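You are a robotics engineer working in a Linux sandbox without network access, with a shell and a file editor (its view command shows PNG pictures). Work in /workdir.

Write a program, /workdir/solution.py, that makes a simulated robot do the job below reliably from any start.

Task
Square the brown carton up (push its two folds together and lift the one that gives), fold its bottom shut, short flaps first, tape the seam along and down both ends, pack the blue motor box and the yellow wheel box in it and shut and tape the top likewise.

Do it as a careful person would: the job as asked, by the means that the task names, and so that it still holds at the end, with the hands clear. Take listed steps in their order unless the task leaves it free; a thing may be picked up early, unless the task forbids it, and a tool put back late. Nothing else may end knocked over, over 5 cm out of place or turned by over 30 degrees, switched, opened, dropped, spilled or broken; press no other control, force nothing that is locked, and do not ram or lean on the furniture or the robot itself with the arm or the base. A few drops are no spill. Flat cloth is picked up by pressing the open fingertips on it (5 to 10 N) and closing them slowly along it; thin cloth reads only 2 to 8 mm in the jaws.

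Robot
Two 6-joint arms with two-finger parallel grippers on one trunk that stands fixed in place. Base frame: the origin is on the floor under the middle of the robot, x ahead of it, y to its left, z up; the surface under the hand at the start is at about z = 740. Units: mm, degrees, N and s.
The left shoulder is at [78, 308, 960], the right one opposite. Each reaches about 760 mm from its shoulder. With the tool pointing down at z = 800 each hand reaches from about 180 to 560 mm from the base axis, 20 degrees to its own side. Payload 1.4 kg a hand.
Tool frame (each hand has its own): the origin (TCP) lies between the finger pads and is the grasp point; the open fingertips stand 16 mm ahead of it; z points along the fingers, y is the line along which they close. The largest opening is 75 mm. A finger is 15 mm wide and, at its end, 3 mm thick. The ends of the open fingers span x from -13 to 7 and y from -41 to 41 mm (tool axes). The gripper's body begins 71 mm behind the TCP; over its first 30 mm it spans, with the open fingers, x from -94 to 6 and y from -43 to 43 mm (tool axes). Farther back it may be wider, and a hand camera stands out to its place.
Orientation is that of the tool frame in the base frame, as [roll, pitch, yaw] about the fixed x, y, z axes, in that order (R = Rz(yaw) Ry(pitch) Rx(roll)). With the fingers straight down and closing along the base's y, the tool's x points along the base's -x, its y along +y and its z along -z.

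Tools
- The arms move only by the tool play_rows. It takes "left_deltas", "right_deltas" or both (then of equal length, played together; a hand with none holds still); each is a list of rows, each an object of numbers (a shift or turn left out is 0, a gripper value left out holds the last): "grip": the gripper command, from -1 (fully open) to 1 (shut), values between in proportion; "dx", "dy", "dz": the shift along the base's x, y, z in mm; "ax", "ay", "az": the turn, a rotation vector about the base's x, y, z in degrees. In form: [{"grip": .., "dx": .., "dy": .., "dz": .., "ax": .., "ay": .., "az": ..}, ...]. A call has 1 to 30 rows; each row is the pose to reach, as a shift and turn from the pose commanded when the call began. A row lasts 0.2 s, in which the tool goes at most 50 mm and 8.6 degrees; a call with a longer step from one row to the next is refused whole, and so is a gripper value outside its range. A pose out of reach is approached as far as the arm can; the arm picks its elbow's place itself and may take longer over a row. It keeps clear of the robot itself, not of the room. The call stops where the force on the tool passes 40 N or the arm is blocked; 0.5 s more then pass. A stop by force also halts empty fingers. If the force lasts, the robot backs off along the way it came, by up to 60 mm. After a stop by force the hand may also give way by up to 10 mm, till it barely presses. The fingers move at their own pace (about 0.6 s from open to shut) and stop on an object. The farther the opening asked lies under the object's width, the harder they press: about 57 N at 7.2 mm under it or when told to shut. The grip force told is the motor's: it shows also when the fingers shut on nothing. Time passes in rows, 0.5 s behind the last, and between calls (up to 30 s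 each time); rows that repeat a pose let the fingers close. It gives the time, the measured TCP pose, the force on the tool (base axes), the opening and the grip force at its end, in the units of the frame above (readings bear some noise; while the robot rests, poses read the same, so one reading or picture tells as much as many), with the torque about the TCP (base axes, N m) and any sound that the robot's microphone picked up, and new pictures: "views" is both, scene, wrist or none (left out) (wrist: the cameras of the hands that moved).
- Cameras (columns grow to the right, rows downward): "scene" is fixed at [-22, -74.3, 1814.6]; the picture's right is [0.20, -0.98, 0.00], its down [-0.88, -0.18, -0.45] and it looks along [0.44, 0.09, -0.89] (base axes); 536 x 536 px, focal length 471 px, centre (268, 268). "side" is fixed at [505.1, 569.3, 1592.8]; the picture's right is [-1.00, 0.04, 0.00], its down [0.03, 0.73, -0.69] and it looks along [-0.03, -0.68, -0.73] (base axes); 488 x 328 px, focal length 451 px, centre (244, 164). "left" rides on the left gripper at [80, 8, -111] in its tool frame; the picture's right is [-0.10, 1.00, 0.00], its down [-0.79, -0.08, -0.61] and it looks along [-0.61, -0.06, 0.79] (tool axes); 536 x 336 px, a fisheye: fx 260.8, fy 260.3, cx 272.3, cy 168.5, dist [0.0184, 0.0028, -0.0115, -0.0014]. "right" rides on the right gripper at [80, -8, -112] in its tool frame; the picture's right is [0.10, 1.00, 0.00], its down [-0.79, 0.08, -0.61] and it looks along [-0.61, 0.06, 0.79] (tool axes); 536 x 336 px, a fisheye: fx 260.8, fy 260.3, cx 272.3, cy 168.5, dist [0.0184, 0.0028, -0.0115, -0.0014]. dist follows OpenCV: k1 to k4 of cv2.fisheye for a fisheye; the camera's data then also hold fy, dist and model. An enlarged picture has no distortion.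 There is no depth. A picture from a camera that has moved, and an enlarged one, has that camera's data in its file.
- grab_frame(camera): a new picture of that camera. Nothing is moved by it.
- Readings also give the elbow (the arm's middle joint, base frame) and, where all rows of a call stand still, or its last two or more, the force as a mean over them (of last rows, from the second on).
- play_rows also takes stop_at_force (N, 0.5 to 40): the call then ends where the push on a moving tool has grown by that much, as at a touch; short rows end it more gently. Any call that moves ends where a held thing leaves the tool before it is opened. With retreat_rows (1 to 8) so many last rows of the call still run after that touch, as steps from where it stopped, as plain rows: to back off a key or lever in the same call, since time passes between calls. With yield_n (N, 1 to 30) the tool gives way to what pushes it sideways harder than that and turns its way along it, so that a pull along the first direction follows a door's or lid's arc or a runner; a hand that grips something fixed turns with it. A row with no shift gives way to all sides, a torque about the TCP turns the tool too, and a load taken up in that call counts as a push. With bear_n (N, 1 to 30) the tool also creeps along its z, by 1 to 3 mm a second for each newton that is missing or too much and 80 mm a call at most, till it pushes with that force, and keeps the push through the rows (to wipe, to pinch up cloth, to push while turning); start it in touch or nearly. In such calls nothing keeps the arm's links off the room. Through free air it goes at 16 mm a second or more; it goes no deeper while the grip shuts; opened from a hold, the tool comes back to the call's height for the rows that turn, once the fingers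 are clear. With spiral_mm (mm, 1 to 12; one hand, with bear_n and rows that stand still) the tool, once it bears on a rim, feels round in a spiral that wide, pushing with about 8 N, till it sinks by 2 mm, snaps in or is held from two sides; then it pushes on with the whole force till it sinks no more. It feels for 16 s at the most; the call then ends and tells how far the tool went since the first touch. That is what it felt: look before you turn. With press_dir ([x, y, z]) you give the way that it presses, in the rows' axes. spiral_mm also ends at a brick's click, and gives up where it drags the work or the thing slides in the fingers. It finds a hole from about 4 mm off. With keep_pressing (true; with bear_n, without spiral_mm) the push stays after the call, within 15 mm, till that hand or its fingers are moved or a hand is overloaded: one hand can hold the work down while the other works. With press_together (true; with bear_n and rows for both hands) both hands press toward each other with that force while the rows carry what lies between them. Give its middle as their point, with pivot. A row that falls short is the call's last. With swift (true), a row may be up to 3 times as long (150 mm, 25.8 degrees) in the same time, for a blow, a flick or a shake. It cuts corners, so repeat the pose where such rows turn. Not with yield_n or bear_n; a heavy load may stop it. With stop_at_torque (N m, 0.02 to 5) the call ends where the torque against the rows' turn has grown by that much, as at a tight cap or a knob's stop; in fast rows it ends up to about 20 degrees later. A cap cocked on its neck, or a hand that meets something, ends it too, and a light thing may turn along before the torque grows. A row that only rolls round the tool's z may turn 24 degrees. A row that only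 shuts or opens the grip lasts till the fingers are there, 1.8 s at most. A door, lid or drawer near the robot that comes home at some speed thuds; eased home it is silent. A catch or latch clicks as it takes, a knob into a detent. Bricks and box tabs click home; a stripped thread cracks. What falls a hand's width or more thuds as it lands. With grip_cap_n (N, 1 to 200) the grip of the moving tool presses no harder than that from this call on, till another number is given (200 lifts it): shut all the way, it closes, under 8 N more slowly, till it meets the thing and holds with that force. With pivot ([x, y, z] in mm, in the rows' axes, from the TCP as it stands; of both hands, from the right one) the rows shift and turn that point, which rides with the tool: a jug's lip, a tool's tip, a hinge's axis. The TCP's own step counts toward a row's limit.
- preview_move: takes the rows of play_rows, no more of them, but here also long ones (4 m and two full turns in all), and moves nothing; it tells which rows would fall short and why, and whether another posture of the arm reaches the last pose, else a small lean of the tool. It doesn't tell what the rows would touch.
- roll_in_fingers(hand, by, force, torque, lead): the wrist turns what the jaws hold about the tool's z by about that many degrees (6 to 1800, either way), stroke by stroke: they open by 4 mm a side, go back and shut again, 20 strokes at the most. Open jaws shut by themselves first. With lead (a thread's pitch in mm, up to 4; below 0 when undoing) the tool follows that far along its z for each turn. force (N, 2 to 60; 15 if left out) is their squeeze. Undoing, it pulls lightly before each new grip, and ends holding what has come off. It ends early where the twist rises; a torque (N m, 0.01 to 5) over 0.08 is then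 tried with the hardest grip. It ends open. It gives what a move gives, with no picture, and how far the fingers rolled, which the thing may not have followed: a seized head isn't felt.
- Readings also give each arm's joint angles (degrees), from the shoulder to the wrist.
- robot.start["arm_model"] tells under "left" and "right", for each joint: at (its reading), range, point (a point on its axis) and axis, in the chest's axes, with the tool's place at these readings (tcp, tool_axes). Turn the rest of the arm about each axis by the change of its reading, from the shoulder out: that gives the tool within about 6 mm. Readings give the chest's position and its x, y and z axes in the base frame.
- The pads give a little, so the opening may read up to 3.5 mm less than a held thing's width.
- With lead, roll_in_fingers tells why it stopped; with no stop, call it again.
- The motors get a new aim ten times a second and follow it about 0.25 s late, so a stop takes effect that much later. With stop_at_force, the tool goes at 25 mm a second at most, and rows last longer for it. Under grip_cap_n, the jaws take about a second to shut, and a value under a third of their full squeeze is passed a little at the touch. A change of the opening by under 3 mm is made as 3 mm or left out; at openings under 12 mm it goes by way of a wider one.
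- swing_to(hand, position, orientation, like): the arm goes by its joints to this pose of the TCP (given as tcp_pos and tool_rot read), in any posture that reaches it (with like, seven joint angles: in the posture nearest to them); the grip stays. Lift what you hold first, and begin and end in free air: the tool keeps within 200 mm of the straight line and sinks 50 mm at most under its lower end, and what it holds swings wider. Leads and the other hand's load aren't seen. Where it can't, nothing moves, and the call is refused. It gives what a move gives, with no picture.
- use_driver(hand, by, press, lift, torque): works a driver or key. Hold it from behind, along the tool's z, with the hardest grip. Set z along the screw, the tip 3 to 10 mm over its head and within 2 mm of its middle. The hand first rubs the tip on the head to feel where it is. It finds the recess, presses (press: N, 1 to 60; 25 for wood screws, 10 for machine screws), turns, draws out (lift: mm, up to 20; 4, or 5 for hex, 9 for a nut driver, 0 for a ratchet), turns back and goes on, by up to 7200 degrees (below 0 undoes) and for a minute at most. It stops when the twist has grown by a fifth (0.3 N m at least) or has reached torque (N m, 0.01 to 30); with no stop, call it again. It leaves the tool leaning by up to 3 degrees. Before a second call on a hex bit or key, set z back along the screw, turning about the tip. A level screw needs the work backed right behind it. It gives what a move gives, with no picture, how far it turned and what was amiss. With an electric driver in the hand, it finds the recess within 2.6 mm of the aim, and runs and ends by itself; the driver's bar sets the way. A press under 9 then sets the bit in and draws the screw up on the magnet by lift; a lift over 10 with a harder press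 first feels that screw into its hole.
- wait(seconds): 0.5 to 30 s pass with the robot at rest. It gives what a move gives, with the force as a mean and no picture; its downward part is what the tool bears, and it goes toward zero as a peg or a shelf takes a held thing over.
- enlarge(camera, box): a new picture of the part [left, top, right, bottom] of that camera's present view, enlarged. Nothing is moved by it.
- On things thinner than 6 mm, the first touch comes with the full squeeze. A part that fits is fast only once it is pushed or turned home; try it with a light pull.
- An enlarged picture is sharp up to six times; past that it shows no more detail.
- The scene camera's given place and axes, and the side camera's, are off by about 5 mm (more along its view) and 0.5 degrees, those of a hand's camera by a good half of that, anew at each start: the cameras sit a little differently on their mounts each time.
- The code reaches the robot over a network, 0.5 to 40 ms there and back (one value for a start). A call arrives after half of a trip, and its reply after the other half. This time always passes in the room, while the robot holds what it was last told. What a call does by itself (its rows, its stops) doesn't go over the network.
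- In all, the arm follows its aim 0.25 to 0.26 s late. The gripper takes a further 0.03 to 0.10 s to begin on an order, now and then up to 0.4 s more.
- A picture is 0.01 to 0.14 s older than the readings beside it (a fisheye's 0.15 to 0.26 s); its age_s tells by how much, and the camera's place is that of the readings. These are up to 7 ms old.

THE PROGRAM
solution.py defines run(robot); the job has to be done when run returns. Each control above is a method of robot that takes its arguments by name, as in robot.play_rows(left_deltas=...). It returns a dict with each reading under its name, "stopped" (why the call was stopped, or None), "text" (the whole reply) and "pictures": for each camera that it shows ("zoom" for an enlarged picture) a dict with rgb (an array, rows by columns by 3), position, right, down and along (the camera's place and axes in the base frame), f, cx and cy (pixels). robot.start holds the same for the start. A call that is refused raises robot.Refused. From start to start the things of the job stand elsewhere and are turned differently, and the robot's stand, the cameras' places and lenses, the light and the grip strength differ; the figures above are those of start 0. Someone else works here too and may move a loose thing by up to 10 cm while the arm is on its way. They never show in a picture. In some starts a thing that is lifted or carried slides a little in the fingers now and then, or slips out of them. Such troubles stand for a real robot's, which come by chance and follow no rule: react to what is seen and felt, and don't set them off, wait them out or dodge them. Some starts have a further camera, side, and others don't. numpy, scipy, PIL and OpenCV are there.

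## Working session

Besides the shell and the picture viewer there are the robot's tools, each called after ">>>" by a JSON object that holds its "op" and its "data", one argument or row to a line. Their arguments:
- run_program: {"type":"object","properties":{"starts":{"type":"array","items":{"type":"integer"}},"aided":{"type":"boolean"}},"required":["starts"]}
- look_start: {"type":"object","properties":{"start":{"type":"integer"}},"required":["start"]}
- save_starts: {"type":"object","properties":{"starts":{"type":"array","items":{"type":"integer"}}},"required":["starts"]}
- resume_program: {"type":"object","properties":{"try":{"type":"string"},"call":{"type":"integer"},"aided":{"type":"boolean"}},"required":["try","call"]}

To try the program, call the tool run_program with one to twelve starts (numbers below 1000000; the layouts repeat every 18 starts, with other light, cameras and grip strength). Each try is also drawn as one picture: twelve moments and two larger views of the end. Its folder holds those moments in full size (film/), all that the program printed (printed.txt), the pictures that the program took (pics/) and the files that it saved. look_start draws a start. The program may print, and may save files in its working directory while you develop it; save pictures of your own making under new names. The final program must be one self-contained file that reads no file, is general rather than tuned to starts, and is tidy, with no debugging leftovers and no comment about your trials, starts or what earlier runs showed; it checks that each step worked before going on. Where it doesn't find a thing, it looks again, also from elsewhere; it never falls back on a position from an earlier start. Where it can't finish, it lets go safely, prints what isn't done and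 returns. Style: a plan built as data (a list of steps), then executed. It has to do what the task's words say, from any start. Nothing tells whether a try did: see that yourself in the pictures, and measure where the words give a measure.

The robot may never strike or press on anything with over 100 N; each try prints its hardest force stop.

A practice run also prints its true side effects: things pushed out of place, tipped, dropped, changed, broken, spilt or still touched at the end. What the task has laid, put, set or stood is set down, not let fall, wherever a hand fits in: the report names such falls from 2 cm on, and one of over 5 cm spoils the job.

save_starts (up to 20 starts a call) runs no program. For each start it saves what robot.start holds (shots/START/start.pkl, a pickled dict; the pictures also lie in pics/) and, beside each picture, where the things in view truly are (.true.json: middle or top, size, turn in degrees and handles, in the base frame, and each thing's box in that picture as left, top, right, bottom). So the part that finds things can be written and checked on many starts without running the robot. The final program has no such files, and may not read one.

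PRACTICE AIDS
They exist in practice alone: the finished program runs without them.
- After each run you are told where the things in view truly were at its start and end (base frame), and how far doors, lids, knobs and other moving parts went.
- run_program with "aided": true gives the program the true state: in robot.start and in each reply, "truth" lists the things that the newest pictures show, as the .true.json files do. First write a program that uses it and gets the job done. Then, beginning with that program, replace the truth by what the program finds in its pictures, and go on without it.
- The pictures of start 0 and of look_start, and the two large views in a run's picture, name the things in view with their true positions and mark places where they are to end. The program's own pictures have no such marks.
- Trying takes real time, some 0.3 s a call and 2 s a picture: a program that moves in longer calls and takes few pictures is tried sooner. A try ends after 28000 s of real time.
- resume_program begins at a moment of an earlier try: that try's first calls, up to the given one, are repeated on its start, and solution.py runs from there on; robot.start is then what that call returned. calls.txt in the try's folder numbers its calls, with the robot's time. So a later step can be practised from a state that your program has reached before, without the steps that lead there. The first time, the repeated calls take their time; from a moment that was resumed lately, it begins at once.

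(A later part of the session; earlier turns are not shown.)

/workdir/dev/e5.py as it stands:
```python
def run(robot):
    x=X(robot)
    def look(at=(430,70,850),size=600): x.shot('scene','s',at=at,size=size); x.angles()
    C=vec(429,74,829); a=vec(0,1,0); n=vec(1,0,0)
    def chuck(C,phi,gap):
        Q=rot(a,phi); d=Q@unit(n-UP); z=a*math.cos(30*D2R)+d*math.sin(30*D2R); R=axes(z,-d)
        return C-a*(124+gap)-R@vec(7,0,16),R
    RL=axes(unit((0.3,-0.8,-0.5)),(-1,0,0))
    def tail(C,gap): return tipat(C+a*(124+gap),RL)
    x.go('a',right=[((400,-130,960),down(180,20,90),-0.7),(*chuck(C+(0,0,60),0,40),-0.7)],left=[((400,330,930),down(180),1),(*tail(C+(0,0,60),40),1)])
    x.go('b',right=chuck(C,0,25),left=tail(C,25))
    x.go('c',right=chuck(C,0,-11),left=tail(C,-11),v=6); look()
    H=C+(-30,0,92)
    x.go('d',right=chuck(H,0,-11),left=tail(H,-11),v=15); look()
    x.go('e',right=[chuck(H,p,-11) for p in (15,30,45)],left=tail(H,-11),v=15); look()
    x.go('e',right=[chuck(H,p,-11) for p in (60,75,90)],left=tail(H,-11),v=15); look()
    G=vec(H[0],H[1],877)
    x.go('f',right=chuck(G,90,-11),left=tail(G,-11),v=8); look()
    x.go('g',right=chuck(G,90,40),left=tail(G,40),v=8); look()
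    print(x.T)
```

View /workdir/v/a.png

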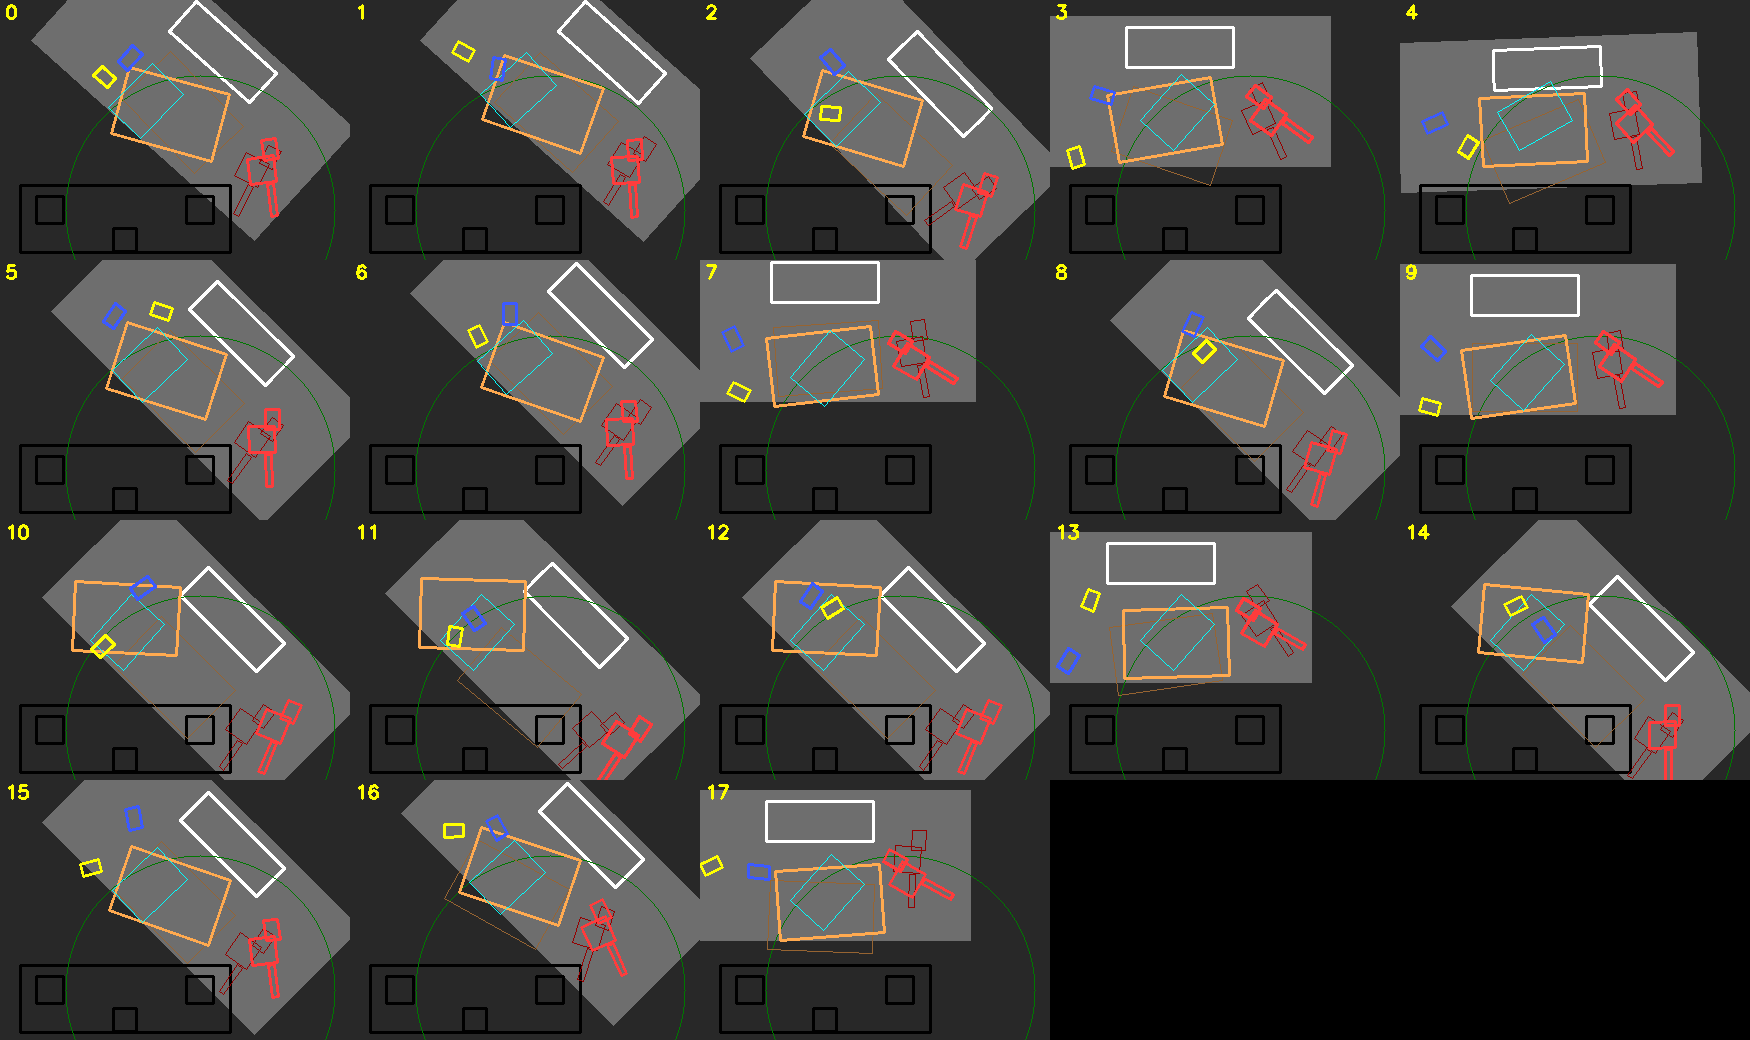

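```bash
cd /workdir; for f in e7 e9 e14 e18 e19 e21; do echo "## $f"; cat dev/$f.py; done; python3 - <<'E'
import json,glob
t=json.load(open(glob.glob('/workdir/shots/9/pics/*scene.true.json')[0]))
for x in t['things']: print({k:v for k,v in x.items() if k!='box'})
E
```

```text
## e7
def run(robot):
    x=X(robot)
    def look(at=(430,70,850),size=600):
        x.shot('side','d',at=at,size=size); T=dict(x.T); x.shot('scene','s',at=at,size=size); x.T={**T,**x.T}; x.angles()
    Y={'left':196,'right':-48}
    def both(*ws): return {h:[((w[0],Y[h],w[1]),down(180,w[2],0),w[3]) for w in ws] for h in SIDE}
    x.go('a',right=[((400,-130,1000),down(180,30,0),0.2)],left=[((400,330,1000),down(180,30,0),0.2)],quiet=True)
    x.go('a',**both((270,960,55,0.2)))
    x.go('b',**both((315,893,55,0.2)),v=10); look()
    x.go('c',**both((315,893,55,1)),hold=2); look()
    x.go('up',**both((315,923,55,1)),v=5,hold=3)
    x.go('up',**both((315,973,55,1)),v=5,hold=3); look()
    x.go('dn',**both((315,963,55,1)),v=5,hold=3)
    x.go('dn',**both((315,893,55,1)),v=5,hold=3)
    x.go('o',**both((315,893,55,0.2)),hold=2)
    x.go('up',**both((270,960,55,0.2)),v=10)
    x.go('up',**both((315,943,55,0.2)),v=10)
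    x.go('up',**both((315,973,55,1)),v=5,hold=3); look()
    x.go('dn',**both((315,963,55,1)),v=5,hold=3)
## e9
def run(robot):
    x=X(robot)
    def look(at=(430,40,850),size=600):
        x.shot('side','d',at=at,size=size); T=dict(x.T); x.shot('scene','s',at=at,size=size); x.T={**T,**x.T}; x.angles()
    a=vec(0,1,0); n=vec(1,0,0)
    def pin(h,P,phi,gap,F=0,cone=14):
        s=-SIDE[h]
        if h=='left': phi+=20
        d=n*math.sin(phi*D2R)-UP*math.cos(phi*D2R); z=s*a*math.cos(cone*D2R)+d*math.sin(cone*D2R)
        return (*loaded(h,*tipat(P-s*a*(121+gap),axes(z,-n)),s*a*F),1)
    def both(*ws): return {h:[pin(h,*w) for w in ws] for h in SIDE}
    P=vec(394,72,829)
    x.go('a',right=[((400,-130,960),down(180,20,90),1),pin('right',P+(0,0,80),30,40)],left=[((400,330,930),down(180),1),pin('left',P+(0,0,80),30,25)],quiet=True)
    x.go('b',**both((P,30,18)))
    x.go('c',**both((P,30,0),(P,30,0,3)),v=6); look()
    x.go('d',**both((P+(0,-10,40),30,0,3),(P+(10,-50,125),30,0,3)),v=10); look()
    x.go('d',**both((P+(40,-60,105),30,0,3),(P+(50,-60,82),30,0,3)),v=10); look()
    x.go('g',**both((P+(50,-60,82),30,0,0),(P+(50,-60,82),30,30,0)),v=8)
    x.go('a',right=((330,-260,1000),down(180,20,0)),left=((330,300,1000),down(180,20,0))); look()
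## e14
def run(robot):
    x=X(robot)
    def look(at=(480,-330,790),size=500):
        x.shot('side','d',at=at,size=size); T=dict(x.T); x.shot('scene','s',at=at,size=size); x.T={**T,**x.T}; print(x.T.get('red tape gun'))
    B=vec(488,-331,0)
    x.go('a',left=((380,200,1050),down(180,30,0)),right=[((380,-200,1030),down(180,30,0)),(B+UP*880,down(150),-0.3)],quiet=True)
    x.go('b',right=(B+UP*825,down(150)))
    x.shot('right','r',at=B+UP*795,size=160)
    x.go('c',right=(B+UP*803,down(150)),v=5)
    x.shot('right','r',at=B+UP*795,size=160)
    x.grip('right',1)
    x.shot('right','r',at=B+UP*795,size=160)
    x.go('u',right=(B+UP*809,down(150)),v=5)
    x.go('t',right=(B+UP*809+vec(-20,-20,0),down(190)),w=4); look()
    x.go('t',right=(B+UP*809+vec(-20,-20,0),down(230)),w=4)
    x.shot('right','r',at=B+UP*795,size=260)
    x.grip('right',-0.3)
    x.go('t',right=(B+UP*880+vec(-20,-20,0),down(230)),w=4); look()
## e18
def run(robot):
    x=X(robot)
    def look(at=(436,8,900),size=500):
        x.shot('scene','s',at=at,size=size); T=dict(x.T); x.shot('side','d',at=at,size=size); x.T={**T,**x.T}; x.angles()
    C=vec(437,7,0)
    def pf(yaw,back=0,g=0.0,up=0):
        Z=rot(UP,yaw); a=Z@vec(0,-1,0); n=Z@vec(1,0,0)
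        R=axes(-UP+a*math.tan(66*D2R),-a)
        return C+n*87-a*90+UP*(980+up)-a*back,R,g
    B=vec(488,-331,0)
    x.go('a',right=[((380,-200,1030),down(180,30,0)),(B+UP*880,down(150),-0.3)],left=jpath('left',x.cmd['left'],pf(-1,60,0,0)),quiet=True)
    x.go('b',right=(B+UP*825,down(150)),left=pf(-1),quiet=True)
    x.go('c',right=(B+UP*803,down(150)),v=5,quiet=True)
    x.grip('right',1,quiet=True)
    x.go('t',right=[(B+UP*809,down(150)),(B+UP*809+vec(-20,-20,0),down(230))],w=4,quiet=True)
    x.grip('right',-0.3,quiet=True)
    x.go('t',right=(B+UP*880+vec(-20,-20,0),down(230)),w=4,quiet=True)
    x.grip('left',1,quiet=True)
    x.go('yaw',left=[pf(y,0,1) for y in range(9,70,10)],v=15,w=5)
    x.grip('left',0,quiet=True)
    x.go('b',left=pf(69,70,0,20),quiet=True); look()
    T=dirv(160); a=np.cross(T,UP)
    def lf(h,phi,s_=60,gap=0,F=3,t=40,pitch=30):
        s=SIDE[h]; i=-s*a
        z=unit(-UP+i*math.tan(t*D2R)-T*math.tan((pitch if h=='left' else 0)*D2R)*1.5); R=axes(z,T if h=='left' else -i)
        e=UP*math.cos(phi*D2R)+i*math.sin(phi*D2R); m=i*math.cos(phi*D2R)-UP*math.sin(phi*D2R)
        P=C-i*85+UP*927+e*s_-m*(6+gap)
        return (*loaded(h,P-z*16-R[:,0]*(4 if h=='right' else 0),R,m*F,P),1)
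    def both(*ws): return {h:[lf(h,*w) for w in ws] for h in SIDE}
    x.go('a',right=jpath('right',x.cmd['right'],lf('right',0,60,50,0)),left=[lf('left',0,110,50,0),lf('left',0,60,50,0)],quiet=True)
    x.go('b',**both((0,60,0,0),(15,),(30,),(45,),(60,),(75,),(92,55,0,5)),v=8); look()
    x.go('l',left=[lf('left',60,60,0,0),lf('left',30,90,0,0),straddle(C,T,30,1020,0,side=15)],quiet=True)
    x.go('l',left=[straddle(C,T,30,970,2,side=10),straddle(C,T,30,931,5),straddle(C,T,30,931,18)],v=8); look()
    G=rot(UP,90); g=vec(475,-389,769); R=G@gripR(GT); p=g+G@GRIP
    x.go('r',right=[lf('right',90,50,40,0),lf('right',0,100,60,0)],quiet=True)
    x.go('g',right=jpath('right',x.cmd['right'],(p+UP*70,R,-0.2))+[(p,R)],quiet=True)
    x.grip('right',1,quiet=True)
    x.go('g',right=(p+UP*70,R),v=15,quiet=True)
    x.go('g',right=jpath('right',x.cmd['right'],gcmd(C-T*170-a*120+UP*900,160,355))+[gcmd(C-T*160+UP*880,160,355)],hold=2); look(); ginfo(x)
## e19
def run(robot):
    x=X(robot)
    def look(at=(436,8,900),size=500):
        x.shot('scene','s',at=at,size=size); T=dict(x.T); x.shot('side','d',at=at,size=size); x.T={**T,**x.T}; x.angles()
    C=vec(431,13,0)
    def pf(yaw,back=0,g=0.0,up=0):
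        Z=rot(UP,yaw); a=Z@vec(0,-1,0); n=Z@vec(1,0,0)
        R=axes(-UP+a*math.tan(66*D2R),-a)
        return C+n*87-a*90+UP*(980+up)-a*back,R,g
    T=dirv(159); a=np.cross(T,UP)
    def lf(h,phi,s_=60,gap=0,F=3,t=40,pitch=30):
        s=SIDE[h]; i=-s*a
        z=unit(-UP+i*math.tan(t*D2R)-T*math.tan((pitch if h=='left' else 0)*D2R)*1.5); R=axes(z,T if h=='left' else -i)
        e=UP*math.cos(phi*D2R)+i*math.sin(phi*D2R); m=i*math.cos(phi*D2R)-UP*math.sin(phi*D2R)
        P=C-i*85+UP*927+e*s_-m*(6+gap)
        return (*loaded(h,P-z*16-R[:,0]*(4 if h=='right' else 0),R,m*F,P),1)
    def both(*ws): return {h:[lf(h,*w) for w in ws] for h in SIDE}
    x.upd(x.r.wait(seconds=10))
    x.go('b',**both((60,60,0,0),(30,90,0,0),(10,110,40,0)),quiet=True); look()
    x.go('b',right=lf('right',0,100,120,0),quiet=True)
    x.go('l',left=[straddle(C,T,30,1020,0)],quiet=True)
    x.go('l',left=[straddle(C,T,30,970,2),straddle(C,T,30,931,5),straddle(C,T,30,931,18)],v=8); look()
    G=rot(UP,90); g=vec(475,-389,769); R=G@gripR(GT); p=g+G@GRIP
    x.go('g',right=jpath('right',x.cmd['right'],(p+UP*70,R,-0.2)),hold=3,quiet=True); x.go('g',right=(p,R),v=15)
    x.grip('right',1,quiet=True)
    x.go('g',right=(p+UP*70,R),v=15,quiet=True)
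    x.go('g',right=jpath('right',x.cmd['right'],gcmd(C-T*170-a*120+UP*900,160,355))+[gcmd(C-T*160+UP*880,160,355)],hold=2); look(); ginfo(x)
## e21
def run(robot):
    C=vec(429,12,0); psi=159; T=dirv(psi); a=np.cross(T,UP); M=np.array([T,a,UP]); zt=931
    x=X(robot)
    def look(s=0,size=330):
        x.shot('scene','s',at=C+T*s+UP*910,size=size); x.shot('side','d',at=C+T*s+UP*910,size=size); x.angles()
    def info(tag):
        F,res=gforce(x.cmd['right'],*x.pose('right')); r,G=groller(x)
        print(tag,'roller',M@(r-C),'A %.0f'%(270+math.degrees(math.atan2(-G[2,0],-G[:,0]@T))),'w',(M@G[:,2])[::2]*57.3,'F',M@F,[l for l in x.last['text'].split('\n') if 'heard' in l])
    def g(s,z,k,F,A,pull=1,r=12):
        n=UP*math.sin(k*D2R)-T*math.cos(k*D2R); t=UP*math.cos(k*D2R)+T*math.sin(k*D2R)
        return gcmd(C+T*s+UP*(zt+z)+n*r,psi,A,-n*F+t*pull)
    def go(tag,*ws,v=6,**kw): x.go(tag,right=[g(*w) for w in ws],v=v,quiet=True,**kw); info(tag)
    go('top',(105,0,90,7,320)); go('top',(116,0,90,4,318)); go('top',(126,0,90,4,318)); go('top',(138,0,90,4,316)); 
    go('wall',(124,-16,180,0,315),(124,-16,180,5,315)); look(120,200)
    go('down',(124,-38,180,5,314));go('down',(124,-62,180,5,314)); look(120,200)
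    for A in (320,326,332,338): go('cut',(124,-62,180,5,A,0),hold=1)
    look(120,200)
    go('off',(124,-62,180,0,338,0))
    go('off',(134,-62,180,0,338,0))
    go('off',(150,-62,180,0,338,0))
    go('off',(170,20,180,0,330,0))
    x.go('g',right=gcmd(C+T*170+UP*950-a*150,psi,330)); look(100,200)
{'name': 'blue motor box', 'centre': [545.0, 365.0, 764.0], 'size': [85.0, 52.0, 48.0], 'yaw': -132.0, 'tilt': 0, 'foot_top_z': [740.0, 788.0]}
{'name': 'brown carton inside', 'top': [385.0, 85.0, 828.0], 'size': [228.0, 158.0], 'yaw': -90.0}
{'name': 'yellow wheel box', 'centre': [311.0, 380.0, 760.0], 'size': [75.0, 50.0, 40.0], 'yaw': 75.0, 'tilt': 0, 'foot_top_z': [740.0, 780.0]}
{'name': 'red tape gun', 'centre': [454.0, -346.0, 769.0], 'size': [307.0, 125.0, 58.0], 'yaw': 10.0, 'tilt': 0, 'foot_top_z': [740.0, 798.0], 'handles': [[365.0, -379.0, 769.0]]}
{'name': 'brown carton right bottom flap', 'centre': [340.0, -120.0, 745.0], 'handles': [[305.0, -93.0, 744.0]], 'moves': 'turns', 'axis': [0.0, 1.0, -0.03], 'pivot': [383.0, -120.0, 745.0], 'now': -0.0, 'shut_open': [90.0, 0.0]}
{'name': 'brown carton right wall', 'centre': [430.0, -120.0, 745.0], 'moves': 'turns', 'axis': [-1.0, 0.0, 0.0], 'pivot': [430.0, -35.0, 743.0], 'now': 2.0, 'shut_open': [90.0, 0.0]}
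{'name': 'brown carton back bottom flap', 'centre': [336.0, -85.0, 752.0], 'handles': [[301.0, -124.0, 752.0]], 'moves': 'turns', 'axis': [0.0, -1.0, 0.0], 'pivot': [379.0, -85.0, 752.0], 'now': 0.0, 'shut_open': [90.0, 0.0]}
{'name': 'brown carton back wall', 'centre': [430.0, -85.0, 752.0], 'moves': 'turns', 'axis': [-1.0, 0.0, 0.0], 'pivot': [430.0, -205.0, 750.0], 'now': 178.0, 'shut_open': [90.0, 0.0]}
{'name': 'brown carton right top flap', 'centre': [520.0, -120.0, 745.0], 'handles': [[555.0, -120.0, 745.0]], 'moves': 'turns', 'axis': [0.0, -1.0, 0.03], 'pivot': [477.0, -120.0, 745.0], 'now': -0.0, 'shut_open': [90.0, 0.0]}
{'name': 'brown carton back top flap', 'centre': [524.0, -85.0, 752.0], 'handles': [[559.0, -85.0, 752.0]], 'moves': 'turns', 'axis': [0.0, 1.0, 0.0], 'pivot': [481.0, -85.0, 752.0], 'now': 0.0, 'shut_open': [90.0, 0.0]}
```

```bash
cd /workdir; ls runs | tr '\n' ' '; ls runs/012_start9; sed -n '/^def run/,$p' runs/012_start9/solution.py 2>/dev/null || cat dev/e5.py; cat runs/012_start9/printed.txt | cut -c1-260 | head -50
```

```text
002_start9 004_start9 005_start9 006_start9 007_start9 008_start9 009_start9 010_start9 011_start9 012_start9 013_start9 014_start9 015_start9 016_start9 017_start9 018_start9 019_start9 020_start9 021_start9 022_start9 023_start9 024_start9 025_start9 026_start9 027_start9 028_start9 029_start9 030_start9 031_start9 032_start9 033_start9 034_start9 035_start9 036_start9 037_start9 038_start9 039_start9 040_start9 041_start9 042_start9 043_start9 044_start9 045_start9 046_start9 047_start9 048_start9 049_start9 050_start9 051_start9 calls.txt
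film
film.png
pics
printed.txt
solution.py
x01_s.png
x02_s.png
x03_s.png
x04_s.png
x05_s.png
x06_s.png
x07_s.png
x08_s.png
def run(robot):
    x=X(robot)
    def look(): x.shot('scene','s',at=(430,50,800),size=600); x.angles()
    def low(p,R): return np.array(p,float)-R@vec(0,-37.5,16),R
    x.go('a',left=((430,240,900),down(180),1),right=((430,-190,900),down(180),-1),quiet=True)
    RL=down(180,35,-90); RR=down(180,22,90)
    cx,yl=430,205; yr=yl-410
    x.go('b',left=tipat((cx,yl+14,765),RL),right=low((cx,yr-14,765),RR),quiet=True)
    x.go('t',left=tipat((cx,yl+14,735),RL),right=low((cx,yr-14,735),RR),v=6,quiet=True)
    tl,tr=x.pose('left')[0],x.pose('right')[0]
    pl,pr=tl+(0,0,2),tr+(0,0,9.5)
    x.go('u',left=(pl+(0,0,.7),RL),right=(pr+(0,0,.7),RR),quiet=True)
    x.go('in',left=(pl+(0,-20,.7),RL),right=(pr+(0,20,.7),RR),v=4,quiet=True)
    x.go('push',left=[(pl+(0,-28,1),RL),(pl+(0,-48,1),RL)],right=[(pr+(0,30,20),RR),(pr+(0,54,25),RR)],v=5)
    look()
    def cor(a,dy=0,dz=0): return low((430,-35-170*math.cos(a*D2R)+dy,744+170*math.sin(a*D2R)+dz),RR)
    x.go('arc',left=(pl+(0,-25,0),RL),right=cor(25,20,0),v=8); look()
    for a,dy,dz in ((45,5,-5),(65,-3,-15),(85,-5,-26),(102,-3,-30)):
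        x.go('arc%d'%a,right=cor(a,dy,dz),v=8)
    look()
    x.go('press',right=cor(102,-3,-40),v=4)
    x.go('lout',left=[(pl+(0,50,10),RL),((400,400,930),down(180))],quiet=True); look()
    for a in (120,135,150):
        x.go('arc%d'%a,right=cor(a,-3-0.6*(a-102),-40),v=8); look()
    x.go('up',right=[cor(a,-3-0.6*(a-102),-40+(150-a)) for a in (135,120,105,90)],v=10); look()
push |l p[426.8 205.5 756. ] e[-2.3 26.6 -2.6] r[ 6.6  0.5 -0.4] F[ 1.2 21.4 18.4] w0.0 |r p[ 428.1 -167.6  793.5] e[ -1.6 -31.3  -8.9] r[-8.3 -0.5  1.3] F[ -2.9 -11.9  -0.3] w75.0
    bbf:0 btf:0 bw:177 fbf:0 ftf:0 lbf:0 ltf:0 lw:2 rbf:0 rtf:0 rw:2 []
arc |l p[428.2 210.4 756.7] e[-0.9  8.5 -0.9] r[2.5 0.3 0.2] F[1.9 4.6 3.7] w0.0 |r p[ 427.3 -164.3  836.7] e[ -2.7 -24.   -8. ] r[-6.9 -0.2  0.9] F[ 0.4 -6.9 -0.8] w75.0
    bbf:0 btf:0 bw:177 fbf:0 ftf:0 lbf:0 ltf:0 lw:2 rbf:0 rtf:0 rw:2 []
arc45 |r p[ 427.4 -146.7  880.4] e[ -2.6 -25.3  -7.7] r[-7.4  0.1  0.7] F[-3.4 -7.8 -0.1] w75.0
arc65 |r p[426.6 -97.5 910.3] e[ -3.4 -16.4  -1.7] r[-4.4  0.2  0.4] F[-3.7 -7.4  6.4] w75.0
arc85 |r p[425.3 -60.6 923. ] e[ -4.7 -34.6   6.8] r[-8.5 -0.5  0.4] F[  5.2 -13.6  28. ] w75.0
arc102 |r p[428.1  31.5 914.4] e[-1.9  5.4  5.2] r[ 1.9  0.9 -0.8] F[-6.5 -3.1  2.2] w74.7
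    bbf:0 btf:0 bw:54 fbf:0 ftf:0 lbf:0 ltf:2 lw:125 rbf:0 rtf:0 rw:125 [('brown carton', [425.0, 26.0, 742.0], -93.0, 0)]
press |r p[427.6  29.4 903.3] e[-2.4  3.3  4.1] r[ 1.4  0.8 -0.6] F[4.3 2.9 2.8] w75.0
    bbf:0 btf:0 bw:47 fbf:0 ftf:0 lbf:0 ltf:1 lw:132 rbf:0 rtf:0 rw:132 [('brown carton', [422.0, 8.0, 742.0], -93.0, 0)]
arc120 |r p[428.3  57.  891.4] e[-1.7 -8.  11.3] r[-1.2  0.3 -0.5] F[-3.6 -9.8 15.5] w75.0
    bbf:0 btf:0 bw:45 fbf:0 ftf:0 lbf:0 ltf:1 lw:135 rbf:0 rtf:0 rw:135 [('brown carton', [422.0, 28.0, 742.0], -93.0, 0)]
arc135 |r p[422.4  53.  885.8] e[ -7.6 -38.2  32.7] r[-5.8  1.3 -0.5] F[-0.2 -3.3  7.8] w75.0 STOP row 5 (right hand): passed its limit at 45 N (the readings are from af stops so far: 1, the hardest at 45 N
    bbf:0 btf:0 bw:45 fbf:0 ftf:0 lbf:0 ltf:1 lw:135 rbf:0 rtf:0 rw:135 [('brown carton', [421.0, 28.0, 742.0], -93.0, 0)]
arc150 |r p[415.5  48.9 879.7] e[-14.5 -60.3  61.8] r[-8.1  3.1 -0.6] F[-1.6 -2.7  7.5] w75.0 STOP row 7 (right hand): passed its limit at 47 N (the readings are from af stops so far: 2, the hardest at 47 N
    bbf:0 btf:0 bw:45 fbf:0 ftf:0 lbf:0 ltf:1 lw:135 rbf:0 rtf:0 rw:135 [('brown carton', [420.0, 28.0, 742.0], -93.0, 0)]
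up |r p[433.9   5.  957.5] e[ 3.9  7.  -5.4] r[ 1.1 -0.5 -0.2] F[5.9 2.5 0.7] w75.0 stops so far: 2, the hardest at 47 N
    bbf:0 btf:0 bw:86 fbf:0 ftf:0 lbf:0 ltf:1 lw:93 rbf:0 rtf:0 rw:93 []
```

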